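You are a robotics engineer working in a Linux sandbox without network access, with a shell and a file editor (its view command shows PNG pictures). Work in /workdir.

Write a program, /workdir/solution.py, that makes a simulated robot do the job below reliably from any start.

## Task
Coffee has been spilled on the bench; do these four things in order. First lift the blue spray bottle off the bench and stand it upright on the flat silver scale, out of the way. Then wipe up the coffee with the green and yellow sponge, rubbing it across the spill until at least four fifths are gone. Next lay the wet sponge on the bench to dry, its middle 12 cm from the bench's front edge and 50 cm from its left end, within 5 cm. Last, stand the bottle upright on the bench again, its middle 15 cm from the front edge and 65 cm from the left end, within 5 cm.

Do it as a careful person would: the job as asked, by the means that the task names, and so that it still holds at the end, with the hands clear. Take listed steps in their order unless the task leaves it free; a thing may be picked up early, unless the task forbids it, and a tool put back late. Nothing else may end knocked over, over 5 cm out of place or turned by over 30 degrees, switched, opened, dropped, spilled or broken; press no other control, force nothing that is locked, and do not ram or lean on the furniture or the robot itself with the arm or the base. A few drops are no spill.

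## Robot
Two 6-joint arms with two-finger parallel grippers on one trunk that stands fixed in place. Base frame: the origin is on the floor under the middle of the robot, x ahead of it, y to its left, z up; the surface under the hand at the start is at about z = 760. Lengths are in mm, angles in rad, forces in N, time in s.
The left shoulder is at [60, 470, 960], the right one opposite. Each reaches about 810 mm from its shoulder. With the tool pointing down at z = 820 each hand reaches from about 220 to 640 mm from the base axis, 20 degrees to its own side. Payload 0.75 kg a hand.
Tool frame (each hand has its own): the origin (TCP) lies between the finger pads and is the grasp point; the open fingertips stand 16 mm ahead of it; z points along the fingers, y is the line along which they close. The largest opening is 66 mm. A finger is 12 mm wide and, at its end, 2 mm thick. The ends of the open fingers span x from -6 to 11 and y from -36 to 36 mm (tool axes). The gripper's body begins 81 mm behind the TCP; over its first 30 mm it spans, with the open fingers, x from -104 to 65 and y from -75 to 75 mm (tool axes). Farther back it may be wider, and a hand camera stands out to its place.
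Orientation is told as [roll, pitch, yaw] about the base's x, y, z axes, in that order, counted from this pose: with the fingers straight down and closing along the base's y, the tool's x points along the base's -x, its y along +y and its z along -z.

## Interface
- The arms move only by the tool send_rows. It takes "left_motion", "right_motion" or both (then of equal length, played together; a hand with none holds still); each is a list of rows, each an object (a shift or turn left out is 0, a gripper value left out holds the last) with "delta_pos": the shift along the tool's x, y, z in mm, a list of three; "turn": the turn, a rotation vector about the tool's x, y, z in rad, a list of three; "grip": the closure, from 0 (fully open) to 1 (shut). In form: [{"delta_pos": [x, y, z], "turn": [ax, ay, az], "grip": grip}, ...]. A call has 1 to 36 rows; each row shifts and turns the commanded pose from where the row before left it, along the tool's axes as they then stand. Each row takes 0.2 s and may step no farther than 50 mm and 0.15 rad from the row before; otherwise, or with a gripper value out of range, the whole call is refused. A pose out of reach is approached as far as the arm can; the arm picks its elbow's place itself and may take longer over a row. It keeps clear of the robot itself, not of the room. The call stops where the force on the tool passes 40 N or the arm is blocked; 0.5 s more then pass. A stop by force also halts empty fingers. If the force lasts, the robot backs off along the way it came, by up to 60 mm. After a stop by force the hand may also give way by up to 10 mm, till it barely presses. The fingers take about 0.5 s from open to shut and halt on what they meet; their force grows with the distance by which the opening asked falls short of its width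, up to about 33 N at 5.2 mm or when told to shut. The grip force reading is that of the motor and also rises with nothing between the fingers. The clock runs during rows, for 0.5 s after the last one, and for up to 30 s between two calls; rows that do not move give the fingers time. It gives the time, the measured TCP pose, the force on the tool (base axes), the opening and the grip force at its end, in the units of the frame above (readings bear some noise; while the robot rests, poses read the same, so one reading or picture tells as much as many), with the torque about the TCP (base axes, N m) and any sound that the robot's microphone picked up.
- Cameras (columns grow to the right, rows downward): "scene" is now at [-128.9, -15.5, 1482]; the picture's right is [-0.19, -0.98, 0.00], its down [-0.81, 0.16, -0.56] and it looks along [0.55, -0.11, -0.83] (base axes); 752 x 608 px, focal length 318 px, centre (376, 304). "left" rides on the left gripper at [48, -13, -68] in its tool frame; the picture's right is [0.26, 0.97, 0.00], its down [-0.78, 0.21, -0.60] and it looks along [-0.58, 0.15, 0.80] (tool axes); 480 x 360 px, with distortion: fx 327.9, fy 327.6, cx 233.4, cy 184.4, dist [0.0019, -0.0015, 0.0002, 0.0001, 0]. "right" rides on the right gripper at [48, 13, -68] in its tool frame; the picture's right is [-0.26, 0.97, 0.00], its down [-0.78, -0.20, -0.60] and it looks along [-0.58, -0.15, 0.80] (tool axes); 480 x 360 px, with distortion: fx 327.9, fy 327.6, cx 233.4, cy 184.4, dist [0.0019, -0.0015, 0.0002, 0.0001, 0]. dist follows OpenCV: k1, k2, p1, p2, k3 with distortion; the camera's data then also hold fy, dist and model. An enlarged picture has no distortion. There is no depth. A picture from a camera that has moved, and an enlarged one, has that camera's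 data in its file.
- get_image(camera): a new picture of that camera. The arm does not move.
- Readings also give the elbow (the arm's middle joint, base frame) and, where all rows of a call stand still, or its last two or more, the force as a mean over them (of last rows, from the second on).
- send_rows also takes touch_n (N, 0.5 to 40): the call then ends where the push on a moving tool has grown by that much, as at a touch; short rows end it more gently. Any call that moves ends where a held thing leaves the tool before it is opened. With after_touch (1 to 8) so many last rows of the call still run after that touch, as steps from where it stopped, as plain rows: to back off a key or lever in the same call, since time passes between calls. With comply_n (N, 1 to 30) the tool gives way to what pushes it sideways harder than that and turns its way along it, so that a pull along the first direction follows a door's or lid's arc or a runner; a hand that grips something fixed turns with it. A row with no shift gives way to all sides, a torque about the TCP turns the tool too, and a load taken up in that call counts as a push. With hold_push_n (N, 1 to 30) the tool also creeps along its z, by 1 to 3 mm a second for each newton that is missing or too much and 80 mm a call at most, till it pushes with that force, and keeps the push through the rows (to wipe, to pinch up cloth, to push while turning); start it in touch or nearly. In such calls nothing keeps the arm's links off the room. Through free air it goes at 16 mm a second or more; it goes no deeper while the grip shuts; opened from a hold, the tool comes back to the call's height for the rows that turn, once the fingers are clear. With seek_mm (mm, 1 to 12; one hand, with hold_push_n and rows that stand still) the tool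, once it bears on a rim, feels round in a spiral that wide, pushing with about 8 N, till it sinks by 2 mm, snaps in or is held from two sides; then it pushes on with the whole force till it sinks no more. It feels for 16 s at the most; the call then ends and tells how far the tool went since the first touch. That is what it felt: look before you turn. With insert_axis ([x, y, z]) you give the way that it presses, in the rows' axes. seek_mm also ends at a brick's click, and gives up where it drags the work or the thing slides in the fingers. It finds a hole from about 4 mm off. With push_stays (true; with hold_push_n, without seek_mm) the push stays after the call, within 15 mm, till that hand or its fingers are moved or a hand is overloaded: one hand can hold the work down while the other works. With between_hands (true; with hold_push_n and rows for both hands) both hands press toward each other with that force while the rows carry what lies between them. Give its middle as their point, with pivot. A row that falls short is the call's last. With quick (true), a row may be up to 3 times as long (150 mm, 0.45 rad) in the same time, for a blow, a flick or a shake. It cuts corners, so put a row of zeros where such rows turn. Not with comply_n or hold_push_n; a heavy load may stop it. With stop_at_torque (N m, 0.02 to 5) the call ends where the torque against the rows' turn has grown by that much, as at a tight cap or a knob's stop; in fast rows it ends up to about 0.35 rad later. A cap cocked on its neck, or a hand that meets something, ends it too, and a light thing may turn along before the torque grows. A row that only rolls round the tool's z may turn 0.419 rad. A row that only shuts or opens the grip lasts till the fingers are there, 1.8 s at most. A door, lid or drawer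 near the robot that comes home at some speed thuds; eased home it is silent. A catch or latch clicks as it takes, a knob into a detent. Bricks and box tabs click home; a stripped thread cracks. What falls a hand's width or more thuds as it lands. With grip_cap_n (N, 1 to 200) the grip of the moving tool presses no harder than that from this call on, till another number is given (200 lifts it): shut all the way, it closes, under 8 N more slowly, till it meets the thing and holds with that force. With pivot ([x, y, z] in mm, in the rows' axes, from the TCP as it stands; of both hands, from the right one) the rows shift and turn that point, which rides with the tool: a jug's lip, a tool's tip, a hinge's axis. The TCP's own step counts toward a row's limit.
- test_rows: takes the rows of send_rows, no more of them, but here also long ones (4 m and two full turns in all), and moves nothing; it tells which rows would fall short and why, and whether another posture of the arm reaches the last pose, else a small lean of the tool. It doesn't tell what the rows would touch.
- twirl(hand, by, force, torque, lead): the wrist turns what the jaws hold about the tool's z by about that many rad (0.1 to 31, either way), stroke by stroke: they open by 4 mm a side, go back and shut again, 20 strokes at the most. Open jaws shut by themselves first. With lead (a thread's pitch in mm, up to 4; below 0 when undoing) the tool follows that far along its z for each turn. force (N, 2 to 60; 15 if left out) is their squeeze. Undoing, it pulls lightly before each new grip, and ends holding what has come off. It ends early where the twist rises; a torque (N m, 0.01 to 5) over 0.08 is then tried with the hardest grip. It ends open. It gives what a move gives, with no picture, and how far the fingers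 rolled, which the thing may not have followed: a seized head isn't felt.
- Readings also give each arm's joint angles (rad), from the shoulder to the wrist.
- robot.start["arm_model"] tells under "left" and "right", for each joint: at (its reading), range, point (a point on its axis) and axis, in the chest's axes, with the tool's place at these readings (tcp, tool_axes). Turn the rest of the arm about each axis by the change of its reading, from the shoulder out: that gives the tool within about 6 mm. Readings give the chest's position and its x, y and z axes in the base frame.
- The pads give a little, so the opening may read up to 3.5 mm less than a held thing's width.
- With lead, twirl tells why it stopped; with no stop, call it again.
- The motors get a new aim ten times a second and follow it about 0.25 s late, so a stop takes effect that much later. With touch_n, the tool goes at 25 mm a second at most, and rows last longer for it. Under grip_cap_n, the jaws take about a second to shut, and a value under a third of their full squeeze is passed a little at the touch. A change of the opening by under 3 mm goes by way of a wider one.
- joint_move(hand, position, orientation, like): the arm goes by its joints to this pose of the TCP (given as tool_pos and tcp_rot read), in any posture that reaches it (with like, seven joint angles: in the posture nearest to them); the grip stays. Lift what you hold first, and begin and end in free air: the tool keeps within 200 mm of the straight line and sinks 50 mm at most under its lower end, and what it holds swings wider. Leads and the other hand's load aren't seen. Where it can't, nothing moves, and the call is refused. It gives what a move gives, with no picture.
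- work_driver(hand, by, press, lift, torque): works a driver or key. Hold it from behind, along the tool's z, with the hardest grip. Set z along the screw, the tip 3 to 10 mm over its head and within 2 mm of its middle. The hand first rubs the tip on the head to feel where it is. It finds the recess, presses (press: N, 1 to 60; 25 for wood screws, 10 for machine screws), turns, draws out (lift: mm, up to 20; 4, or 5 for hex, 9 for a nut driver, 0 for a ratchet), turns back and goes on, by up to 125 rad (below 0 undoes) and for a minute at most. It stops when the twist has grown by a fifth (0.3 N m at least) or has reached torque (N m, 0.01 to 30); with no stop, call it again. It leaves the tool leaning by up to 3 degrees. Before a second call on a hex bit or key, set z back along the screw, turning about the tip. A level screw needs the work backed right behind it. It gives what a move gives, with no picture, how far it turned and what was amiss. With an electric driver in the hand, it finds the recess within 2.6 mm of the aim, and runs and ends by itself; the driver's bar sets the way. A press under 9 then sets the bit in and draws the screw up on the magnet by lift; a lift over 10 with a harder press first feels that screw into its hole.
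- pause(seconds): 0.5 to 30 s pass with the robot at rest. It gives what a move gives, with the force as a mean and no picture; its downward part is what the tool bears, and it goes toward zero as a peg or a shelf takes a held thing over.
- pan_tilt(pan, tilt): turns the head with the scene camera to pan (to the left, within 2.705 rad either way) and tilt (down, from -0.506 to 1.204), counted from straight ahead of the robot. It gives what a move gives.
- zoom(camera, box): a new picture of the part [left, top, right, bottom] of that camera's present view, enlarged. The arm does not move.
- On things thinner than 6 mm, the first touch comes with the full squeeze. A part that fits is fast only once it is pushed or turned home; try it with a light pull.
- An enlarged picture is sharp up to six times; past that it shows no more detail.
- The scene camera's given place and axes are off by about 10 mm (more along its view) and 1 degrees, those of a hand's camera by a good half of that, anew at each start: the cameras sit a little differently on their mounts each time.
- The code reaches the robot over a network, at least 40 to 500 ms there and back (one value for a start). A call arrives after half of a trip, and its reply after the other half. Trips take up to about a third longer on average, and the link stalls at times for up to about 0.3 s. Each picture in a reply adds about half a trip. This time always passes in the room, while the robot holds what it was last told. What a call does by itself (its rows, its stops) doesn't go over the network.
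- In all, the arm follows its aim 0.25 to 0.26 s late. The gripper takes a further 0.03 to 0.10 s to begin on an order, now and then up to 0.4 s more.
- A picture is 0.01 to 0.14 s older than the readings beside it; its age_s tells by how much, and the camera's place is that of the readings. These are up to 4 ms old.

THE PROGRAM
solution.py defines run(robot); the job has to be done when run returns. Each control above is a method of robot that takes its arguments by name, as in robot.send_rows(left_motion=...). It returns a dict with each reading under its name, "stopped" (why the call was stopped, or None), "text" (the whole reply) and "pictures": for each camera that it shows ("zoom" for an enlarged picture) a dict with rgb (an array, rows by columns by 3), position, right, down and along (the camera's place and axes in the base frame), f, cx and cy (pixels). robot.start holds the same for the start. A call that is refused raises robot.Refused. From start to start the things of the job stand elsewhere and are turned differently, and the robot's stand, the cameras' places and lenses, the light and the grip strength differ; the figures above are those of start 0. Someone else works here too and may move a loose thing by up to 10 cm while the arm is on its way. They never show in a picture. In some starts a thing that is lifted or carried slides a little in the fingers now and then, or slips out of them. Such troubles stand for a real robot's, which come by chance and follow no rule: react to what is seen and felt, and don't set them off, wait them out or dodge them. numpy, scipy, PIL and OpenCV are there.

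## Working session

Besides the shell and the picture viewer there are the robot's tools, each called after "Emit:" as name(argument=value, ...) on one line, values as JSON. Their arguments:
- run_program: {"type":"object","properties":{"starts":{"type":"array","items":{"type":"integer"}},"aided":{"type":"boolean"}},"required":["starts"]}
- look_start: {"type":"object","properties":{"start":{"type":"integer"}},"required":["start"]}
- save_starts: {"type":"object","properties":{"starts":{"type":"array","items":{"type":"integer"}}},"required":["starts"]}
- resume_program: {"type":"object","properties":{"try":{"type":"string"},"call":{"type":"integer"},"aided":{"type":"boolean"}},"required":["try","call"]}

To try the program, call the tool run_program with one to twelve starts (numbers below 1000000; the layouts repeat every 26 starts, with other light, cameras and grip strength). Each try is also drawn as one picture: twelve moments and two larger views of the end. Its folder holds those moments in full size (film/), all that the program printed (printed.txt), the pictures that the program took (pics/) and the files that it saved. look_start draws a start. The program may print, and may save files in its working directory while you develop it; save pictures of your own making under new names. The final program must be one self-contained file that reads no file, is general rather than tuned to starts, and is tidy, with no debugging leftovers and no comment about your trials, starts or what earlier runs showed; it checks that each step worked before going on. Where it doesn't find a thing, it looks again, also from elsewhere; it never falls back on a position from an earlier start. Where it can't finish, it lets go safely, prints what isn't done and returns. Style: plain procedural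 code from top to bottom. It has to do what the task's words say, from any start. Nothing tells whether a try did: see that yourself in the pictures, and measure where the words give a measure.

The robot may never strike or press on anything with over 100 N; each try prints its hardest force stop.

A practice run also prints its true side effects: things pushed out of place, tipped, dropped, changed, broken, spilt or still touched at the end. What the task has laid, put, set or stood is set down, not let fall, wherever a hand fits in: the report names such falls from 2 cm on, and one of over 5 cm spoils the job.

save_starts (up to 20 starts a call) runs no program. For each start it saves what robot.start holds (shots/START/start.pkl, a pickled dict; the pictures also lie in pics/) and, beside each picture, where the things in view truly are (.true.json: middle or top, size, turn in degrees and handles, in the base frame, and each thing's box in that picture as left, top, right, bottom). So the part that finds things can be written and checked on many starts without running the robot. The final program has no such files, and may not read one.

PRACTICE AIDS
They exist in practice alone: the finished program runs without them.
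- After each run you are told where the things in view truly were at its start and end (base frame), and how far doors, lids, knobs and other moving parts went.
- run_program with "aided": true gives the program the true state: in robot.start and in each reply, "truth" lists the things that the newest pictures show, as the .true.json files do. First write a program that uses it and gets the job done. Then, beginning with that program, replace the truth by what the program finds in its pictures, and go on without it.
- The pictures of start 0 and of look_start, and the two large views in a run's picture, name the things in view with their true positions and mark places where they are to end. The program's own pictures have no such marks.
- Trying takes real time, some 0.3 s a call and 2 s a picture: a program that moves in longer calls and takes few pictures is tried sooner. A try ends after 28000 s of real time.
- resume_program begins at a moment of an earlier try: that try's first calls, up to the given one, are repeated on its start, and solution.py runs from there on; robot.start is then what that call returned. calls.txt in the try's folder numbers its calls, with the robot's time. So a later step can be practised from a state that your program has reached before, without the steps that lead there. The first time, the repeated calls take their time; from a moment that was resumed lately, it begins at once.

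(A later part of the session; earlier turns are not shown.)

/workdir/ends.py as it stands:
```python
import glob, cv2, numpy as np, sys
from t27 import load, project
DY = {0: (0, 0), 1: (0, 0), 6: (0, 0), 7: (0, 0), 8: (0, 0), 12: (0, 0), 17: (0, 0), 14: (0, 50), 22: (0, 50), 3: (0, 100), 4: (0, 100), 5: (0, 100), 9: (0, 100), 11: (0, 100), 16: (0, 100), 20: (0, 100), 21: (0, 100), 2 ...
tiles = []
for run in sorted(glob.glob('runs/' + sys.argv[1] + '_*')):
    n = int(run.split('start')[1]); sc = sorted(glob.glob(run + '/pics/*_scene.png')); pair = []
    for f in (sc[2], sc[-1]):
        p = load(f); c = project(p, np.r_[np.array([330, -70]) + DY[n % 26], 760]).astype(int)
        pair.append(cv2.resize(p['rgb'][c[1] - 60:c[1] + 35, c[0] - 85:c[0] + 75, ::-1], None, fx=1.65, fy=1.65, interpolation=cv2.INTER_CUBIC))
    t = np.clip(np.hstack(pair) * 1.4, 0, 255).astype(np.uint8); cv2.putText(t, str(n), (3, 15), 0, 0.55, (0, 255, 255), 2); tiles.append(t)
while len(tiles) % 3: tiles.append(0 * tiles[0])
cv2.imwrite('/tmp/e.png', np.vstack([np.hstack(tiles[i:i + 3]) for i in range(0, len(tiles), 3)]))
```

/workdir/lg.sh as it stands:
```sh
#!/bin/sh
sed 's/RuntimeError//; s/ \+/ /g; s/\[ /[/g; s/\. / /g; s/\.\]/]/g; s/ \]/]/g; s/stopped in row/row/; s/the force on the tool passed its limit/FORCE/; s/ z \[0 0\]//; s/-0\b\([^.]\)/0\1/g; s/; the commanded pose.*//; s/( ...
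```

Emit:
run_program(starts=[64,65,66,67,68,69,70,71,72,73,74,75], aided=false)

```text
start 64: the program ran to its end; ended at 179 s after 103 calls; force stops 0; side effects: none; picture: runs/034_start64/film.png
truly, at the start (base frame, mm): glass cleaner bottle middle [408.0, -126.0, 872.0], turned 93.0 degrees; flat digital scale pan top [378.0, -300.0, 778.0], turned -90.0 degrees; bench sponge middle [398.0, 77.0, 776.0]; bench front top [410.0, -450.0, 760.0], turned -90.0 degrees; glass cleaner bottle trigger middle [410.0, -156.0, 940.0], turned to -0.0 degrees (shut 0.0, open 20.0); flat digital scale middle [360.0, -300.0, 769.0], turned -90.0 degrees; pen middle [525.0, 0.0, 765.0], turned -94.0 degrees; undersize washer middle [519.0, -222.0, 765.0], turned -90.0 degrees; flat digital scale tare button middle [274.0, -355.0, 779.0], slid to -0.0 (shut 0.0, open 2.0); large washer middle [560.0, -220.0, 765.0], turned -90.0 degrees; ink pad middle [528.0, 210.0, 767.0], turned -90.0 degrees; green pass tray middle [594.0, -435.0, 774.0], turned -90.0 degrees; black hex nut middle [520.0, -183.0, 767.0], turned -70.0 degrees; count key middle [625.0, 81.0, 804.0], slid to -0.0 (shut 0.0, open 4.0); measure key middle [625.0, 27.0, 804.0], slid to -0.0 (shut 0.0, open 4.0); blue goods tray middle [540.0, -180.0, 771.0], turned -90.0 degrees
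truly, at the end (base frame, mm): glass cleaner bottle middle [369.0, -101.0, 872.0], turned 79.0 degrees; flat digital scale pan top [378.0, -300.0, 778.0], turned -90.0 degrees; bench sponge middle [331.0, 48.0, 776.0]; bench front top [410.0, -450.0, 760.0], turned -90.0 degrees; blue dust cloth middle [350.0, 389.0, 764.0], its own corners [[234.0, 493.0, 764.0], [245.0, 276.0, 763.0], [463.0, 287.0, 767.0], [453.0, 502.0, 765.0]], 100% lying open; flat digital scale tare button middle [274.0, -355.0, 779.0], slid to -0.0 (shut 0.0, open 2.0); flat digital scale middle [360.0, -300.0, 769.0], turned -90.0 degrees; old yellow lot card middle [528.0, 420.0, 760.0], its own corners [[493.0, 485.0, 760.0], [487.0, 358.0, 760.0], [563.0, 354.0, 760.0], [569.0, 481.0, 760.0]], 100% lying open; glass cleaner bottle trigger middle [363.0, -131.0, 940.0], turned to -0.0 degrees (shut 0.0, open 20.0); red reject tray middle [594.0, -512.0, 774.0], turned -90.0 degrees; green pass tray middle [594.0, -435.0, 774.0], turned -90.0 degrees; ink pad middle [528.0, 210.0, 767.0], turned -90.0 degrees; white lot card middle [620.0, 380.0, 760.0], turned -86.0 degrees
truly, parts that move: glass cleaner bottle trigger turns from 0 (shut) to 20 (open) degrees: -0 at the start, -0 to -0 on the way, -0 at the end; flat digital scale tare button slides from 0 (shut) to 2 (open) mm: -0 at the start, -0 to -0 on the way, -0 at the end; count key slides from 0 (shut) to 4 (open) mm: -0 at the start, -0 to -0 on the way, -0 at the end; measure key slides from 0 (shut) to 4 (open) mm: -0 at the start, -0 to -0 on the way, -0 at the end; clear lot key slides from 0 (shut) to 4 (open) mm: -0 at the start, -0 to -0 on the way, -0 at the end; add to lot key slides from 0 (shut) to 4 (open) mm: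 -0 at the start, -0 to -0 on the way, -0 at the end; field knob turns from -35 (shut) to 35 (open) degrees: -35 at the start, -35 to -35 on the way, -35 at the end; top lamp switch turns from -22 (shut) to 22 (open) degrees: 22 at the start, 22 to 22 on the way, 22 at the end
All four steps are done.

start 65: the program ran to its end; ended at 259 s after 137 calls; force stops 0; side effects: none; picture: runs/034_start65/film.png
truly, at the start (base frame, mm): glass cleaner bottle middle [434.0, 36.0, 872.0], turned -68.0 degrees; flat digital scale pan top [378.0, -150.0, 778.0], turned -90.0 degrees; bench sponge middle [363.0, 206.0, 776.0]; bench front top [410.0, -300.0, 760.0], turned -90.0 degrees; glass cleaner bottle trigger middle [422.0, 64.0, 940.0], turned to -0.0 degrees (shut 0.0, open 20.0); flat digital scale middle [360.0, -150.0, 769.0], turned -90.0 degrees; flat digital scale tare button middle [274.0, -205.0, 779.0], slid to -0.0 (shut 0.0, open 2.0); black hex nut middle [520.0, -33.0, 767.0], turned -70.0 degrees; undersize washer middle [519.0, -72.0, 765.0], turned -90.0 degrees; thin hex bolt middle [516.0, 8.0, 768.0], turned -12.0 degrees; blue goods tray middle [540.0, -30.0, 771.0], turned -90.0 degrees; large washer middle [560.0, -70.0, 765.0], turned -90.0 degrees; long hex bolt middle [560.0, 10.0, 769.0], turned 10.0 degrees; pen middle [525.0, 150.0, 765.0], turned -94.0 degrees; grey console cable middle [635.0, -85.0, 765.0]; add to lot key middle [625.0, 123.0, 804.0], slid to -0.0 (shut 0.0, open 4.0)
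truly, at the end (base frame, mm): glass cleaner bottle middle [369.0, 39.0, 872.0], turned -118.0 degrees; flat digital scale pan top [378.0, -150.0, 778.0], turned -90.0 degrees; bench sponge middle [342.0, 189.0, 776.0]; bench front top [410.0, -300.0, 760.0], turned -90.0 degrees; blue dust cloth middle [350.0, 539.0, 764.0], its own corners [[234.0, 643.0, 764.0], [245.0, 426.0, 763.0], [463.0, 437.0, 767.0], [453.0, 652.0, 765.0]], 100% lying open; ink pad middle [528.0, 360.0, 767.0], turned -90.0 degrees; old yellow lot card middle [528.0, 570.0, 760.0], its own corners [[494.0, 635.0, 760.0], [487.0, 508.0, 760.0], [563.0, 504.0, 760.0], [569.0, 631.0, 760.0]], 100% lying open; glass cleaner bottle trigger middle [383.0, 66.0, 940.0], turned to -0.0 degrees (shut 0.0, open 20.0); flat digital scale tare button middle [274.0, -205.0, 779.0], slid to -0.0 (shut 0.0, open 2.0); red reject tray middle [594.0, -362.0, 774.0], turned -90.0 degrees; ink pad lid middle [602.0, 360.0, 765.0], turned to 182.0 degrees (shut 0.0, open 182.0)
truly, parts that move: glass cleaner bottle trigger turns from 0 (shut) to 20 (open) degrees: -0 at the start, -0 to -0 on the way, -0 at the end; flat digital scale tare button slides from 0 (shut) to 2 (open) mm: -0 at the start, -0 to -0 on the way, -0 at the end; add to lot key slides from 0 (shut) to 4 (open) mm: -0 at the start, -0 to -0 on the way, -0 at the end; ink pad lid turns from 0 (shut) to 182 (open) degrees: 182 at the start, 182 to 182 on the way, 182 at the end; measure key slides from 0 (shut) to 4 (open) mm: -0 at the start, -0 to -0 on the way, -0 at the end; count key slides from 0 (shut) to 4 (open) mm: -0 at the start, -0 to -0 on the way, -0 at the end; top lamp switch turns from -22 (shut) to 22 (open) degrees: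 22 at the start, 22 to 22 on the way, 22 at the end; back light switch turns from -22 (shut) to 22 (open) degrees: 22 at the start, 22 to 22 on the way, 22 at the end
All four steps are done.

start 66: the program ran to its end; ended at 181 s after 99 calls; force stops 0; side effects: none; picture: runs/034_start66/film.png
truly, at the start (base frame, mm): glass cleaner bottle middle [412.0, -82.0, 872.0], turned -91.0 degrees; flat digital scale pan top [378.0, -250.0, 778.0], turned -90.0 degrees; bench sponge middle [353.0, 99.0, 776.0]; bench front top [410.0, -400.0, 760.0], turned -90.0 degrees; glass cleaner bottle trigger middle [413.0, -51.0, 940.0], turned to -0.0 degrees (shut 0.0, open 20.0); flat digital scale middle [360.0, -250.0, 769.0], turned -90.0 degrees; flat digital scale tare button middle [274.0, -305.0, 779.0], slid to -0.0 (shut 0.0, open 2.0); black hex nut middle [520.0, -133.0, 767.0], turned -70.0 degrees; undersize washer middle [519.0, -172.0, 765.0], turned -90.0 degrees; pen middle [525.0, 50.0, 765.0], turned -94.0 degrees; blue goods tray middle [540.0, -130.0, 771.0], turned -90.0 degrees; large washer middle [560.0, -170.0, 765.0], turned -90.0 degrees; ink pad middle [528.0, 260.0, 767.0], turned -90.0 degrees; count key middle [625.0, 131.0, 804.0], slid to -0.0 (shut 0.0, open 4.0); measure key middle [625.0, 77.0, 804.0], slid to -0.0 (shut 0.0, open 4.0)
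truly, at the end (base frame, mm): glass cleaner bottle middle [375.0, -32.0, 872.0], turned -119.0 degrees; flat digital scale pan top [378.0, -250.0, 778.0], turned -90.0 degrees; bench sponge middle [338.0, 111.0, 776.0]; bench front top [410.0, -400.0, 760.0], turned -90.0 degrees; blue dust cloth middle [350.0, 439.0, 764.0], its own corners [[234.0, 543.0, 764.0], [245.0, 326.0, 763.0], [463.0, 337.0, 767.0], [453.0, 552.0, 765.0]], 100% lying open; flat digital scale tare button middle [274.0, -305.0, 779.0], slid to -0.0 (shut 0.0, open 2.0); old yellow lot card middle [528.0, 470.0, 760.0], its own corners [[493.0, 535.0, 760.0], [487.0, 408.0, 760.0], [563.0, 404.0, 760.0], [569.0, 531.0, 760.0]], 100% lying open; flat digital scale middle [360.0, -250.0, 769.0], turned -90.0 degrees; red reject tray middle [594.0, -462.0, 774.0], turned -90.0 degrees; ink pad middle [528.0, 260.0, 767.0], turned -90.0 degrees; green pass tray middle [594.0, -385.0, 774.0], turned -90.0 degrees; white lot card middle [620.0, 430.0, 760.0], turned -86.0 degrees
truly, parts that move: glass cleaner bottle trigger turns from 0 (shut) to 20 (open) degrees: -0 at the start, -0 to -0 on the way, -0 at the end; flat digital scale tare button slides from 0 (shut) to 2 (open) mm: -0 at the start, -0 to -0 on the way, -0 at the end; count key slides from 0 (shut) to 4 (open) mm: -0 at the start, -0 to -0 on the way, -0 at the end; measure key slides from 0 (shut) to 4 (open) mm: -0 at the start, -0 to -0 on the way, -0 at the end; clear lot key slides from 0 (shut) to 4 (open) mm: -0 at the start, -0 to -0 on the way, -0 at the end; add to lot key slides from 0 (shut) to 4 (open) mm: -0 at the start, -0 to -0 on the way, -0 at the end; field knob turns from -35 (shut) to 35 (open) degrees: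 -35 at the start, -35 to -35 on the way, -35 at the end; ink pad lid turns from 0 (shut) to 182 (open) degrees: 182 at the start, 182 to 182 on the way, 182 at the end
All four steps are done.

start 67: the program ran to its end; ended at 240 s after 145 calls; force stops 0; side effects: none; picture: runs/034_start67/film.png
truly, at the start (base frame, mm): glass cleaner bottle middle [480.0, 25.0, 872.0], turned 80.0 degrees; flat digital scale pan top [428.0, -150.0, 778.0], turned -90.0 degrees; bench sponge middle [485.0, 213.0, 776.0]; bench front top [460.0, -300.0, 760.0], turned -90.0 degrees; glass cleaner bottle trigger middle [475.0, -6.0, 940.0], turned to -0.0 degrees (shut 0.0, open 20.0); flat digital scale tare button middle [324.0, -205.0, 779.0], slid to -0.0 (shut 0.0, open 2.0); flat digital scale middle [410.0, -150.0, 769.0], turned -90.0 degrees; ink pad middle [578.0, 360.0, 767.0], turned -90.0 degrees; undersize washer middle [569.0, -72.0, 765.0], turned -90.0 degrees; pen middle [575.0, 150.0, 765.0], turned -94.0 degrees; black hex nut middle [570.0, -33.0, 767.0], turned -70.0 degrees; blue dust cloth middle [400.0, 539.0, 764.0], its own corners [[284.0, 643.0, 764.0], [295.0, 426.0, 763.0], [513.0, 437.0, 767.0], [503.0, 652.0, 765.0]], 100% lying open; thin hex bolt middle [566.0, 8.0, 768.0], turned -12.0 degrees; count key middle [675.0, 231.0, 804.0], slid to -0.0 (shut 0.0, open 4.0); blue goods tray middle [590.0, -30.0, 771.0], turned -90.0 degrees; ink pad lid middle [652.0, 360.0, 765.0], turned to 182.0 degrees (shut 0.0, open 182.0)
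truly, at the end (base frame, mm): glass cleaner bottle middle [417.0, 41.0, 872.0], turned 78.0 degrees; flat digital scale pan top [428.0, -150.0, 778.0], turned -90.0 degrees; bench sponge middle [392.0, 190.0, 776.0]; bench front top [460.0, -300.0, 760.0], turned -90.0 degrees; blue dust cloth middle [400.0, 539.0, 764.0], its own corners [[284.0, 643.0, 764.0], [295.0, 426.0, 763.0], [513.0, 437.0, 767.0], [503.0, 652.0, 765.0]], 100% lying open; flat digital scale tare button middle [324.0, -205.0, 779.0], slid to -0.0 (shut 0.0, open 2.0); ink pad middle [578.0, 360.0, 767.0], turned -90.0 degrees; old yellow lot card middle [578.0, 570.0, 760.0], its own corners [[543.0, 635.0, 760.0], [537.0, 509.0, 760.0], [613.0, 505.0, 760.0], [619.0, 631.0, 760.0]], 100% lying open
truly, parts that move: glass cleaner bottle trigger turns from 0 (shut) to 20 (open) degrees: -0 at the start, -0 to -0 on the way, -0 at the end; flat digital scale tare button slides from 0 (shut) to 2 (open) mm: -0 at the start, -0 to -0 on the way, -0 at the end; count key slides from 0 (shut) to 4 (open) mm: -0 at the start, -0 to -0 on the way, -0 at the end; ink pad lid turns from 0 (shut) to 182 (open) degrees: 182 at the start, 182 to 182 on the way, 182 at the end; add to lot key slides from 0 (shut) to 4 (open) mm: -0 at the start, -0 to -0 on the way, -0 at the end; measure key slides from 0 (shut) to 4 (open) mm: -0 at the start, -0 to -0 on the way, -0 at the end; clear lot key slides from 0 (shut) to 4 (open) mm: -0 at the start, -0 to -0 on the way, -0 at the end; top lamp switch turns from -22 (shut) to 22 (open) degrees: 22 at the start, 22 to 22 on the way, 22 at the end
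All four steps are done.

start 68: the program ran to its end; ended at 178 s after 106 calls; force stops 0; side effects: none; picture: runs/034_start68/film.png
truly, at the start (base frame, mm): glass cleaner bottle middle [434.0, -38.0, 872.0], turned -88.0 degrees; flat digital scale pan top [378.0, -200.0, 778.0], turned -90.0 degrees; bench sponge middle [337.0, 187.0, 776.0]; bench front top [410.0, -350.0, 760.0], turned -90.0 degrees; glass cleaner bottle trigger middle [433.0, -7.0, 940.0], turned to -0.0 degrees (shut 0.0, open 20.0); flat digital scale middle [360.0, -200.0, 769.0], turned -90.0 degrees; flat digital scale tare button middle [274.0, -255.0, 779.0], slid to -0.0 (shut 0.0, open 2.0); undersize washer middle [519.0, -122.0, 765.0], turned -90.0 degrees; black hex nut middle [520.0, -83.0, 767.0], turned -70.0 degrees; blue goods tray middle [540.0, -80.0, 771.0], turned -90.0 degrees; large washer middle [560.0, -120.0, 765.0], turned -90.0 degrees; long hex bolt middle [560.0, -40.0, 769.0], turned 10.0 degrees; clear lot key middle [625.0, 19.0, 804.0], slid to -0.0 (shut 0.0, open 4.0); pen middle [525.0, 100.0, 765.0], turned -94.0 degrees; grey console cable middle [635.0, -135.0, 765.0]; add to lot key middle [625.0, 73.0, 804.0], slid to -0.0 (shut 0.0, open 4.0)
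truly, at the end (base frame, mm): glass cleaner bottle middle [373.0, 16.0, 872.0], turned -119.0 degrees; flat digital scale pan top [378.0, -200.0, 778.0], turned -90.0 degrees; bench sponge middle [341.0, 156.0, 776.0]; bench front top [410.0, -350.0, 760.0], turned -90.0 degrees; blue dust cloth middle [350.0, 489.0, 764.0], its own corners [[234.0, 593.0, 764.0], [245.0, 376.0, 763.0], [463.0, 387.0, 767.0], [453.0, 602.0, 765.0]], 100% lying open; flat digital scale tare button middle [274.0, -255.0, 779.0], slid to -0.0 (shut 0.0, open 2.0); old yellow lot card middle [528.0, 520.0, 760.0], its own corners [[493.0, 585.0, 760.0], [487.0, 458.0, 760.0], [563.0, 454.0, 760.0], [569.0, 581.0, 760.0]], 100% lying open; ink pad middle [528.0, 310.0, 767.0], turned -90.0 degrees; red reject tray middle [594.0, -412.0, 774.0], turned -90.0 degrees; flat digital scale middle [360.0, -200.0, 769.0], turned -90.0 degrees; glass cleaner bottle trigger middle [388.0, 43.0, 940.0], turned to -0.0 degrees (shut 0.0, open 20.0); green pass tray middle [594.0, -335.0, 774.0], turned -90.0 degrees; white lot card middle [620.0, 480.0, 760.0], turned -86.0 degrees
truly, parts that move: glass cleaner bottle trigger turns from 0 (shut) to 20 (open) degrees: -0 at the start, -0 to -0 on the way, -0 at the end; flat digital scale tare button slides from 0 (shut) to 2 (open) mm: -0 at the start, -0 to -0 on the way, -0 at the end; clear lot key slides from 0 (shut) to 4 (open) mm: -0 at the start, -0 to -0 on the way, -0 at the end; add to lot key slides from 0 (shut) to 4 (open) mm: -0 at the start, -0 to -0 on the way, -0 at the end; ink pad lid turns from 0 (shut) to 182 (open) degrees: 182 at the start, 182 to 182 on the way, 182 at the end; field knob turns from -35 (shut) to 35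 (open) degrees: -35 at the start, -35 to -35 on the way, -35 at the end; measure key slides from 0 (shut) to 4 (open) mm: -0 at the start, -0 to -0 on the way, -0 at the end; top lamp switch turns from -22 (shut) to 22 (open) degrees: 22 at the start, 22 to 22 on the way, 22 at the end
All four steps are done.

start 69: the program ran to its end; ended at 183 s after 100 calls; force stops 0; side effects: none; picture: runs/034_start69/film.png
truly, at the start (base frame, mm): glass cleaner bottle middle [404.0, -118.0, 872.0], turned -83.0 degrees; flat digital scale pan top [378.0, -300.0, 778.0], turned -90.0 degrees; bench sponge middle [317.0, 144.0, 776.0]; bench front top [410.0, -450.0, 760.0], turned -90.0 degrees; glass cleaner bottle trigger middle [400.0, -87.0, 940.0], turned to -0.0 degrees (shut 0.0, open 20.0); flat digital scale middle [360.0, -300.0, 769.0], turned -90.0 degrees; flat digital scale tare button middle [274.0, -355.0, 779.0], slid to -0.0 (shut 0.0, open 2.0); undersize washer middle [519.0, -222.0, 765.0], turned -90.0 degrees; large washer middle [560.0, -220.0, 765.0], turned -90.0 degrees; blue goods tray middle [540.0, -180.0, 771.0], turned -90.0 degrees; thin hex bolt middle [516.0, -142.0, 768.0], turned -12.0 degrees; green pass tray middle [594.0, -435.0, 774.0], turned -90.0 degrees; pen middle [525.0, 0.0, 765.0], turned -94.0 degrees; grey console cable middle [635.0, -235.0, 765.0]; ink pad middle [528.0, 210.0, 767.0], turned -90.0 degrees; hex nut middle [702.0, -361.0, 823.0], turned -78.0 degrees
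truly, at the end (base frame, mm): glass cleaner bottle middle [371.0, -86.0, 872.0], turned -122.0 degrees; flat digital scale pan top [378.0, -300.0, 778.0], turned -90.0 degrees; bench sponge middle [336.0, 62.0, 776.0]; bench front top [410.0, -450.0, 760.0], turned -90.0 degrees; blue dust cloth middle [350.0, 389.0, 764.0], its own corners [[234.0, 493.0, 764.0], [245.0, 276.0, 763.0], [463.0, 287.0, 767.0], [453.0, 502.0, 765.0]], 100% lying open; flat digital scale tare button middle [274.0, -355.0, 779.0], slid to -0.0 (shut 0.0, open 2.0); flat digital scale middle [360.0, -300.0, 769.0], turned -90.0 degrees; old yellow lot card middle [528.0, 420.0, 760.0], its own corners [[493.0, 485.0, 760.0], [487.0, 358.0, 760.0], [563.0, 354.0, 760.0], [569.0, 481.0, 760.0]], 100% lying open; red reject tray middle [594.0, -512.0, 774.0], turned -90.0 degrees; green pass tray middle [594.0, -435.0, 774.0], turned -90.0 degrees; white lot card middle [620.0, 380.0, 760.0], turned -86.0 degrees; ink pad middle [528.0, 210.0, 767.0], turned -90.0 degrees
truly, parts that move: glass cleaner bottle trigger turns from 0 (shut) to 20 (open) degrees: -0 at the start, -0 to -0 on the way, -0 at the end; flat digital scale tare button slides from 0 (shut) to 2 (open) mm: -0 at the start, -0 to -0 on the way, -0 at the end; clear lot key slides from 0 (shut) to 4 (open) mm: -0 at the start, -0 to -0 on the way, -0 at the end; add to lot key slides from 0 (shut) to 4 (open) mm: -0 at the start, -0 to -0 on the way, -0 at the end; measure key slides from 0 (shut) to 4 (open) mm: -0 at the start, -0 to -0 on the way, -0 at the end; ink pad lid turns from 0 (shut) to 182 (open) degrees: 182 at the start, 182 to 182 on the way, 182 at the end; count key slides from 0 (shut) to 4 (open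) mm: -0 at the start, -0 to -0 on the way, -0 at the end; main switch turns from -22 (shut) to 22 (open) degrees: 22 at the start, 22 to 22 on the way, 22 at the end
All four steps are done.

start 70: the program ran to its end; ended at 262 s after 138 calls; force stops 0; side effects: none; picture: runs/034_start70/film.png
truly, at the start (base frame, mm): glass cleaner bottle middle [494.0, 76.0, 872.0], turned -96.0 degrees; flat digital scale pan top [428.0, -150.0, 778.0], turned -90.0 degrees; bench sponge middle [505.0, 197.0, 776.0]; bench front top [460.0, -300.0, 760.0], turned -90.0 degrees; glass cleaner bottle trigger middle [497.0, 107.0, 940.0], turned to -0.0 degrees (shut 0.0, open 20.0); flat digital scale tare button middle [324.0, -205.0, 779.0], slid to -0.0 (shut 0.0, open 2.0); flat digital scale middle [410.0, -150.0, 769.0], turned -90.0 degrees; undersize washer middle [569.0, -72.0, 765.0], turned -90.0 degrees; black hex nut middle [570.0, -33.0, 767.0], turned -70.0 degrees; thin hex bolt middle [566.0, 8.0, 768.0], turned -12.0 degrees; pen middle [575.0, 150.0, 765.0], turned -94.0 degrees; blue goods tray middle [590.0, -30.0, 771.0], turned -90.0 degrees; large washer middle [610.0, -70.0, 765.0], turned -90.0 degrees
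truly, at the end (base frame, mm): glass cleaner bottle middle [425.0, 55.0, 872.0], turned -104.0 degrees; flat digital scale pan top [428.0, -150.0, 778.0], turned -90.0 degrees; bench sponge middle [394.0, 200.0, 776.0]; bench front top [460.0, -300.0, 760.0], turned -90.0 degrees; blue dust cloth middle [400.0, 539.0, 764.0], its own corners [[284.0, 643.0, 764.0], [295.0, 426.0, 763.0], [513.0, 437.0, 767.0], [503.0, 652.0, 765.0]], 100% lying open; glass cleaner bottle trigger middle [433.0, 85.0, 940.0], turned to -0.0 degrees (shut 0.0, open 20.0); flat digital scale tare button middle [324.0, -205.0, 779.0], slid to -0.0 (shut 0.0, open 2.0); ink pad middle [578.0, 360.0, 767.0], turned -90.0 degrees; old yellow lot card middle [578.0, 570.0, 760.0], its own corners [[544.0, 635.0, 760.0], [537.0, 508.0, 760.0], [613.0, 504.0, 760.0], [619.0, 631.0, 760.0]], 100% lying open
truly, parts that move: glass cleaner bottle trigger turns from 0 (shut) to 20 (open) degrees: -0 at the start, -0 to -0 on the way, -0 at the end; flat digital scale tare button slides from 0 (shut) to 2 (open) mm: -0 at the start, -0 to -0 on the way, -0 at the end; count key slides from 0 (shut) to 4 (open) mm: -0 at the start, -0 to -0 on the way, -0 at the end; measure key slides from 0 (shut) to 4 (open) mm: -0 at the start, -0 to -0 on the way, -0 at the end; add to lot key slides from 0 (shut) to 4 (open) mm: -0 at the start, -0 to -0 on the way, -0 at the end; main switch turns from -22 (shut) to 22 (open) degrees: 22 at the start, 22 to 22 on the way, 22 at the end; back light switch turns from -22 (shut) to 22 (open) degrees: 22 at the start, 22 to 22 on the way, 22 at the end; top lamp switch turns from -22 (shut) to 22 (open) degrees: 22 at the start, 22 to 22 on the way, 22 at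 the end
All four steps are done.

start 71: the program ran to its end; ended at 184 s after 110 calls; force stops 0; side effects: none; picture: runs/034_start71/film.png
truly, at the start (base frame, mm): glass cleaner bottle middle [477.0, 3.0, 872.0], turned 24.0 degrees; flat digital scale pan top [428.0, -150.0, 778.0], turned -90.0 degrees; bench sponge middle [378.0, 202.0, 776.0]; bench front top [460.0, -300.0, 760.0], turned -90.0 degrees; glass cleaner bottle trigger middle [449.0, -10.0, 940.0], turned to -0.0 degrees (shut 0.0, open 20.0); flat digital scale middle [410.0, -150.0, 769.0], turned -90.0 degrees; flat digital scale tare button middle [324.0, -205.0, 779.0], slid to -0.0 (shut 0.0, open 2.0); undersize washer middle [569.0, -72.0, 765.0], turned -90.0 degrees; black hex nut middle [570.0, -33.0, 767.0], turned -70.0 degrees; blue goods tray middle [590.0, -30.0, 771.0], turned -90.0 degrees; large washer middle [610.0, -70.0, 765.0], turned -90.0 degrees; long hex bolt middle [610.0, 10.0, 769.0], turned 10.0 degrees; pen middle [575.0, 150.0, 765.0], turned -94.0 degrees; grey console cable middle [685.0, -84.0, 765.0]; clear lot key middle [675.0, 69.0, 804.0], slid to -0.0 (shut 0.0, open 4.0); green pass tray middle [644.0, -285.0, 774.0], turned -90.0 degrees
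truly, at the end (base frame, mm): glass cleaner bottle middle [413.0, 49.0, 872.0], turned 46.0 degrees; flat digital scale pan top [428.0, -150.0, 778.0], turned -90.0 degrees; bench sponge middle [392.0, 199.0, 776.0]; bench front top [460.0, -300.0, 760.0], turned -90.0 degrees; blue dust cloth middle [400.0, 539.0, 764.0], its own corners [[284.0, 643.0, 764.0], [295.0, 426.0, 763.0], [513.0, 437.0, 767.0], [503.0, 652.0, 765.0]], 100% lying open; flat digital scale tare button middle [324.0, -205.0, 779.0], slid to -0.0 (shut 0.0, open 2.0); ink pad middle [578.0, 360.0, 767.0], turned -90.0 degrees; old yellow lot card middle [578.0, 570.0, 760.0], its own corners [[543.0, 635.0, 760.0], [537.0, 509.0, 760.0], [613.0, 505.0, 760.0], [619.0, 631.0, 760.0]], 100% lying open
truly, parts that move: glass cleaner bottle trigger turns from 0 (shut) to 20 (open) degrees: -0 at the start, -0 to -0 on the way, -0 at the end; flat digital scale tare button slides from 0 (shut) to 2 (open) mm: -0 at the start, -0 to -0 on the way, -0 at the end; clear lot key slides from 0 (shut) to 4 (open) mm: -0 at the start, -0 to -0 on the way, -0 at the end; add to lot key slides from 0 (shut) to 4 (open) mm: -0 at the start, -0 to -0 on the way, -0 at the end; field knob turns from -35 (shut) to 35 (open) degrees: -35 at the start, -35 to -35 on the way, -35 at the end; measure key slides from 0 (shut) to 4 (open) mm: -0 at the start, -0 to -0 on the way, -0 at the end; top lamp switch turns from -22 (shut) to 22 (open) degrees: 22 at the start, 22 to 22 on the way, 22 at the end; count key slides from 0 (shut) to 4 (open) mm: -0 at the start, -0 to -0 on the way, -0 at the end
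All four steps are done.

start 72: the program ran to its end; ended at 252 s after 122 calls; force stops 0; side effects: none; picture: runs/034_start72/film.png
truly, at the start (base frame, mm): glass cleaner bottle middle [412.0, -25.0, 872.0], turned 83.0 degrees; flat digital scale pan top [378.0, -200.0, 778.0], turned -90.0 degrees; bench sponge middle [403.0, 132.0, 776.0]; bench front top [410.0, -350.0, 760.0], turned -90.0 degrees; glass cleaner bottle trigger middle [408.0, -56.0, 940.0], turned to -0.0 degrees (shut 0.0, open 20.0); flat digital scale middle [360.0, -200.0, 769.0], turned -90.0 degrees; flat digital scale tare button middle [274.0, -255.0, 779.0], slid to -0.0 (shut 0.0, open 2.0); pen middle [525.0, 100.0, 765.0], turned -94.0 degrees; ink pad middle [528.0, 310.0, 767.0], turned -90.0 degrees; count key middle [625.0, 181.0, 804.0], slid to -0.0 (shut 0.0, open 4.0); measure key middle [625.0, 127.0, 804.0], slid to -0.0 (shut 0.0, open 4.0); thin hex bolt middle [516.0, -42.0, 768.0], turned -12.0 degrees; add to lot key middle [625.0, 73.0, 804.0], slid to -0.0 (shut 0.0, open 4.0); black hex nut middle [520.0, -83.0, 767.0], turned -70.0 degrees; undersize washer middle [519.0, -122.0, 765.0], turned -90.0 degrees; long hex bolt middle [560.0, -40.0, 769.0], turned 10.0 degrees
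truly, at the end (base frame, mm): glass cleaner bottle middle [371.0, -3.0, 872.0], turned 74.0 degrees; flat digital scale pan top [378.0, -200.0, 778.0], turned -90.0 degrees; bench sponge middle [339.0, 146.0, 776.0]; bench front top [410.0, -350.0, 760.0], turned -90.0 degrees; blue dust cloth middle [350.0, 489.0, 764.0], its own corners [[234.0, 593.0, 764.0], [245.0, 376.0, 763.0], [463.0, 387.0, 767.0], [453.0, 602.0, 765.0]], 100% lying open; flat digital scale tare button middle [274.0, -255.0, 779.0], slid to -0.0 (shut 0.0, open 2.0); old yellow lot card middle [528.0, 520.0, 760.0], its own corners [[493.0, 585.0, 760.0], [487.0, 459.0, 760.0], [563.0, 455.0, 760.0], [569.0, 581.0, 760.0]], 100% lying open; ink pad middle [528.0, 310.0, 767.0], turned -90.0 degrees; red reject tray middle [594.0, -412.0, 774.0], turned -90.0 degrees; flat digital scale middle [360.0, -200.0, 769.0], turned -90.0 degrees; white lot card middle [620.0, 480.0, 760.0], turned -86.0 degrees; ink pad lid middle [602.0, 310.0, 765.0], turned to 182.0 degrees (shut 0.0, open 182.0); green pass tray middle [594.0, -335.0, 774.0], turned -90.0 degrees
truly, parts that move: glass cleaner bottle trigger turns from 0 (shut) to 20 (open) degrees: -0 at the start, -0 to -0 on the way, -0 at the end; flat digital scale tare button slides from 0 (shut) to 2 (open) mm: -0 at the start, -0 to -0 on the way, -0 at the end; count key slides from 0 (shut) to 4 (open) mm: -0 at the start, -0 to -0 on the way, -0 at the end; measure key slides from 0 (shut) to 4 (open) mm: -0 at the start, -0 to -0 on the way, -0 at the end; add to lot key slides from 0 (shut) to 4 (open) mm: -0 at the start, -0 to -0 on the way, -0 at the end; ink pad lid turns from 0 (shut) to 182 (open) degrees: 182 at the start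, 182 to 182 on the way, 182 at the end; clear lot key slides from 0 (shut) to 4 (open) mm: -0 at the start, -0 to -0 on the way, -0 at the end; top lamp switch turns from -22 (shut) to 22 (open) degrees: 22 at the start, 22 to 22 on the way, 22 at the end
Starting afresh, as the bottle slipped out of the fingers
All four steps are done.

start 73: the program ran to its end; ended at 171 s after 106 calls; force stops 0; side effects: none; picture: runs/034_start73/film.png
truly, at the start (base frame, mm): glass cleaner bottle middle [410.0, 6.0, 872.0], turned 76.0 degrees; flat digital scale pan top [378.0, -200.0, 778.0], turned -90.0 degrees; bench sponge middle [403.0, 188.0, 776.0]; bench front top [410.0, -350.0, 760.0], turned -90.0 degrees; glass cleaner bottle trigger middle [402.0, -24.0, 940.0], turned to -0.0 degrees (shut 0.0, open 20.0); flat digital scale middle [360.0, -200.0, 769.0], turned -90.0 degrees; flat digital scale tare button middle [274.0, -255.0, 779.0], slid to -0.0 (shut 0.0, open 2.0); black hex nut middle [520.0, -83.0, 767.0], turned -70.0 degrees; undersize washer middle [519.0, -122.0, 765.0], turned -90.0 degrees; thin hex bolt middle [516.0, -42.0, 768.0], turned -12.0 degrees; blue goods tray middle [540.0, -80.0, 771.0], turned -90.0 degrees; large washer middle [560.0, -120.0, 765.0], turned -90.0 degrees; long hex bolt middle [560.0, -40.0, 769.0], turned 10.0 degrees; pen middle [525.0, 100.0, 765.0], turned -94.0 degrees; clear lot key middle [625.0, 19.0, 804.0], slid to -0.0 (shut 0.0, open 4.0); ink pad middle [528.0, 310.0, 767.0], turned -90.0 degrees
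truly, at the end (base frame, mm): glass cleaner bottle middle [373.0, -7.0, 872.0], turned 59.0 degrees; flat digital scale pan top [378.0, -200.0, 778.0], turned -90.0 degrees; bench sponge middle [342.0, 139.0, 776.0]; bench front top [410.0, -350.0, 760.0], turned -90.0 degrees; blue dust cloth middle [350.0, 489.0, 764.0], its own corners [[234.0, 593.0, 764.0], [245.0, 376.0, 763.0], [463.0, 387.0, 767.0], [453.0, 602.0, 765.0]], 100% lying open; flat digital scale tare button middle [274.0, -255.0, 779.0], slid to -0.0 (shut 0.0, open 2.0); old yellow lot card middle [528.0, 520.0, 760.0], its own corners [[493.0, 585.0, 760.0], [487.0, 459.0, 760.0], [563.0, 455.0, 760.0], [569.0, 581.0, 760.0]], 100% lying open; ink pad middle [528.0, 310.0, 767.0], turned -90.0 degrees; red reject tray middle [594.0, -412.0, 774.0], turned -90.0 degrees; flat digital scale middle [360.0, -200.0, 769.0], turned -90.0 degrees; white lot card middle [620.0, 480.0, 760.0], turned -86.0 degrees; green pass tray middle [594.0, -335.0, 774.0], turned -90.0 degrees
truly, parts that move: glass cleaner bottle trigger turns from 0 (shut) to 20 (open) degrees: -0 at the start, -0 to -0 on the way, -0 at the end; flat digital scale tare button slides from 0 (shut) to 2 (open) mm: -0 at the start, -0 to -0 on the way, -0 at the end; clear lot key slides from 0 (shut) to 4 (open) mm: -0 at the start, -0 to -0 on the way, -0 at the end; ink pad lid turns from 0 (shut) to 182 (open) degrees: 182 at the start, 182 to 182 on the way, 182 at the end; add to lot key slides from 0 (shut) to 4 (open) mm: -0 at the start, -0 to -0 on the way, -0 at the end; measure key slides from 0 (shut) to 4 (open) mm: -0 at the start, -0 to -0 on the way, -0 at the end; count key slides from 0 (shut) to 4 (open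) mm: -0 at the start, -0 to -0 on the way, -0 at the end; main switch turns from -22 (shut) to 22 (open) degrees: 22 at the start, 22 to 22 on the way, 22 at the end
All four steps are done.

start 74: the program ran to its end; ended at 191 s after 107 calls; force stops 0; side effects: none; picture: runs/034_start74/film.png
truly, at the start (base frame, mm): glass cleaner bottle middle [420.0, -80.0, 872.0], turned -66.0 degrees; flat digital scale pan top [378.0, -250.0, 778.0], turned -90.0 degrees; bench sponge middle [374.0, 141.0, 776.0]; bench front top [410.0, -400.0, 760.0], turned -90.0 degrees; glass cleaner bottle trigger middle [407.0, -52.0, 940.0], turned to -0.0 degrees (shut 0.0, open 20.0); flat digital scale middle [360.0, -250.0, 769.0], turned -90.0 degrees; flat digital scale tare button middle [274.0, -305.0, 779.0], slid to -0.0 (shut 0.0, open 2.0); undersize washer middle [519.0, -172.0, 765.0], turned -90.0 degrees; black hex nut middle [520.0, -133.0, 767.0], turned -70.0 degrees; blue goods tray middle [540.0, -130.0, 771.0], turned -90.0 degrees; pen middle [525.0, 50.0, 765.0], turned -94.0 degrees; large washer middle [560.0, -170.0, 765.0], turned -90.0 degrees; long hex bolt middle [560.0, -90.0, 769.0], turned 10.0 degrees; ink pad middle [528.0, 260.0, 767.0], turned -90.0 degrees; measure key middle [625.0, 77.0, 804.0], slid to -0.0 (shut 0.0, open 4.0); count key middle [625.0, 131.0, 804.0], slid to -0.0 (shut 0.0, open 4.0)
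truly, at the end (base frame, mm): glass cleaner bottle middle [372.0, -46.0, 872.0], turned -118.0 degrees; flat digital scale pan top [378.0, -250.0, 778.0], turned -90.0 degrees; bench sponge middle [342.0, 100.0, 776.0]; bench front top [410.0, -400.0, 760.0], turned -90.0 degrees; blue dust cloth middle [350.0, 439.0, 764.0], its own corners [[234.0, 543.0, 764.0], [245.0, 326.0, 763.0], [463.0, 337.0, 767.0], [453.0, 552.0, 765.0]], 100% lying open; flat digital scale tare button middle [274.0, -305.0, 779.0], slid to -0.0 (shut 0.0, open 2.0); old yellow lot card middle [528.0, 470.0, 760.0], its own corners [[493.0, 535.0, 760.0], [487.0, 409.0, 760.0], [563.0, 405.0, 760.0], [569.0, 531.0, 760.0]], 100% lying open; flat digital scale middle [360.0, -250.0, 769.0], turned -90.0 degrees; red reject tray middle [594.0, -462.0, 774.0], turned -90.0 degrees; ink pad middle [528.0, 260.0, 767.0], turned -90.0 degrees; green pass tray middle [594.0, -385.0, 774.0], turned -90.0 degrees; white lot card middle [620.0, 430.0, 760.0], turned -86.0 degrees
truly, parts that move: glass cleaner bottle trigger turns from 0 (shut) to 20 (open) degrees: -0 at the start, -0 to -0 on the way, -0 at the end; flat digital scale tare button slides from 0 (shut) to 2 (open) mm: -0 at the start, -0 to -0 on the way, -0 at the end; measure key slides from 0 (shut) to 4 (open) mm: -0 at the start, -0 to -0 on the way, -0 at the end; count key slides from 0 (shut) to 4 (open) mm: -0 at the start, -0 to -0 on the way, -0 at the end; clear lot key slides from 0 (shut) to 4 (open) mm: -0 at the start, -0 to -0 on the way, -0 at the end; add to lot key slides from 0 (shut) to 4 (open) mm: -0 at the start, -0 to -0 on the way, -0 at the end; field knob turns from -35 (shut) to 35 (open) degrees: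 -35 at the start, -35 to -35 on the way, -35 at the end; ink pad lid turns from 0 (shut) to 182 (open) degrees: 182 at the start, 182 to 182 on the way, 182 at the end
All four steps are done.

start 75: the program ran to its end; ended at 239 s after 129 calls; force stops 0; side effects: none; picture: runs/034_start75/film.png
truly, at the start (base frame, mm): glass cleaner bottle middle [430.0, -7.0, 872.0], turned -58.0 degrees; flat digital scale pan top [378.0, -200.0, 778.0], turned -90.0 degrees; bench sponge middle [383.0, 290.0, 776.0]; bench front top [410.0, -350.0, 760.0], turned -90.0 degrees; glass cleaner bottle trigger middle [413.0, 19.0, 940.0], turned to -0.0 degrees (shut 0.0, open 20.0); flat digital scale middle [360.0, -200.0, 769.0], turned -90.0 degrees; flat digital scale tare button middle [274.0, -255.0, 779.0], slid to -0.0 (shut 0.0, open 2.0); ink pad middle [528.0, 310.0, 767.0], turned -90.0 degrees; pen middle [525.0, 100.0, 765.0], turned -94.0 degrees; count key middle [625.0, 181.0, 804.0], slid to -0.0 (shut 0.0, open 4.0); undersize washer middle [519.0, -122.0, 765.0], turned -90.0 degrees; black hex nut middle [520.0, -83.0, 767.0], turned -70.0 degrees; measure key middle [625.0, 127.0, 804.0], slid to -0.0 (shut 0.0, open 4.0); thin hex bolt middle [516.0, -42.0, 768.0], turned -12.0 degrees; ink pad lid middle [602.0, 310.0, 765.0], turned to 182.0 degrees (shut 0.0, open 182.0); main switch middle [675.0, 184.0, 832.0], turned to 22.0 degrees (shut -22.0, open 22.0)
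truly, at the end (base frame, mm): glass cleaner bottle middle [376.0, 3.0, 872.0], turned -106.0 degrees; flat digital scale pan top [378.0, -200.0, 778.0], turned -90.0 degrees; bench sponge middle [344.0, 138.0, 776.0]; bench front top [410.0, -350.0, 760.0], turned -90.0 degrees; blue dust cloth middle [350.0, 489.0, 764.0], its own corners [[234.0, 593.0, 764.0], [245.0, 376.0, 763.0], [463.0, 387.0, 767.0], [453.0, 602.0, 765.0]], 100% lying open; flat digital scale tare button middle [274.0, -255.0, 779.0], slid to -0.0 (shut 0.0, open 2.0); old yellow lot card middle [528.0, 520.0, 760.0], its own corners [[493.0, 585.0, 760.0], [487.0, 458.0, 760.0], [563.0, 454.0, 760.0], [569.0, 581.0, 760.0]], 100% lying open; ink pad middle [528.0, 310.0, 767.0], turned -90.0 degrees; red reject tray middle [594.0, -412.0, 774.0], turned -90.0 degrees; flat digital scale middle [360.0, -200.0, 769.0], turned -90.0 degrees; white lot card middle [620.0, 480.0, 760.0], turned -86.0 degrees; green pass tray middle [594.0, -335.0, 774.0], turned -90.0 degrees; glass cleaner bottle trigger middle [384.0, 32.0, 940.0], turned to -0.0 degrees (shut 0.0, open 20.0); ink pad lid middle [602.0, 310.0, 765.0], turned to 182.0 degrees (shut 0.0, open 182.0)
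truly, parts that move: glass cleaner bottle trigger turns from 0 (shut) to 20 (open) degrees: -0 at the start, -0 to -0 on the way, -0 at the end; flat digital scale tare button slides from 0 (shut) to 2 (open) mm: -0 at the start, -0 to -0 on the way, -0 at the end; count key slides from 0 (shut) to 4 (open) mm: -0 at the start, -0 to -0 on the way, -0 at the end; measure key slides from 0 (shut) to 4 (open) mm: -0 at the start, -0 to -0 on the way, -0 at the end; ink pad lid turns from 0 (shut) to 182 (open) degrees: 182 at the start, 182 to 182 on the way, 182 at the end; main switch turns from -22 (shut) to 22 (open) degrees: 22 at the start, 22 to 22 on the way, 22 at the end; add to lot key slides from 0 (shut) to 4 (open) mm: -0 at the start, -0 to -0 on the way, -0 at the end; back light switch turns from -22 (shut) to 22 (open) degrees: 22 at the start, 22 to 22 on the way, 22 at the end
All four steps are done.
```

```bash
cd /workdir && python3 ends.py 034; grep "coffee_left" runs/034*/log.txt | sed 's/log.txt.*->//; s/mean.*//' | tr '\n' ' ' | sed 's/runs\/034_start//g'; echo; ./lg.sh 034_start72 | grep -B7 -A7 "PRINT Start" | cut -c1-140; grep -c RAISED runs/03[34]*/log.txt | grep -v ":0"
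```

```text
64/ <3513  64/ <0  65/ <3490  65/ <0  66/ <3587  66/ <0  67/ <3798  67/ <0  68/ <3498  68/ <0  69/ <3664  69/ <0  70/ <3337  70/ <0  71/ <3364  71/ <0  72/ <3591  72/ <0  73/ <3516  73/ <0  74/ <3449  74/ <0  75/ <3256  75/ <0  
[31.0 c13] measure -> ([409.8 -11.6 760], <yaw -96.2 z [1.7 1.7]>) d [-5.1 10.1 1.6] in tool [-72.5 -12.7 88.8] fit2 q [90 65] 
[34.9 c14] move r at [401.6 -90.8 987.3] err [-0.2 -0.8 -3] rot 0.3 w 439 F [-14 -9 -3] op 66.0
[37.9 c15] move r at [408.9 -13.1 971.1] err [-0.7 0.5 0.1] rot 0.3 w 485 F [-12 -13 -1] op 66.0
[39.6 c16] set_grip -> 23.80 [410.1 -13 970.9] 25.1
[39.6 c17] sight -> ([408.4 -24 760], <yaw -96.2 z [0 0]>) d [-1.4 -12.4 0] fit3 q [96 86] 
[41.7 c18] move r at [408.5 -14.1 972.5] err [-1.6 -1.1 -10.4] rot 1.3 w 489 F [-4 -4 -14] op 23.8
[44.0 c19] move r at [411 -12.9 1021.6] err [0.9 0.1 8.7] rot 0.9 w 502 F [0 1 -9] op 0.0
[44.0 c19] PRINT Starting afresh, as the bottle slipped out of the fingers
[46.5 c20] set_grip -> 66.00 [411 -13.1 1022.2] 0.1
[47.8 c21] move r at [411.2 -12.3 1048.6] err [0.2 0.8 -1.4] rot 0.1 w 514 F [-1 0 -9] op 66.0
[53.9 c22] move r at [307.2 -500.8 1068.1] err [-2.8 -0.8 -1.9] rot 1.7 w 397 F [-10 2 -9] op 66.0
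[53.9 c22] let_go 
[53.9 c23] scale_outline -> ([356.7 -207.9 778], 0.01, 0.99) 
[53.9 c23] scale_outline -> ([357.2 -207.3 778], 0.01, 0.99) 
[53.9 c25] find_bottle -> ([405.1 -23 760], <yaw -94.3>) fit4 q [90 86] 
runs/033_start63/log.txt:2
```

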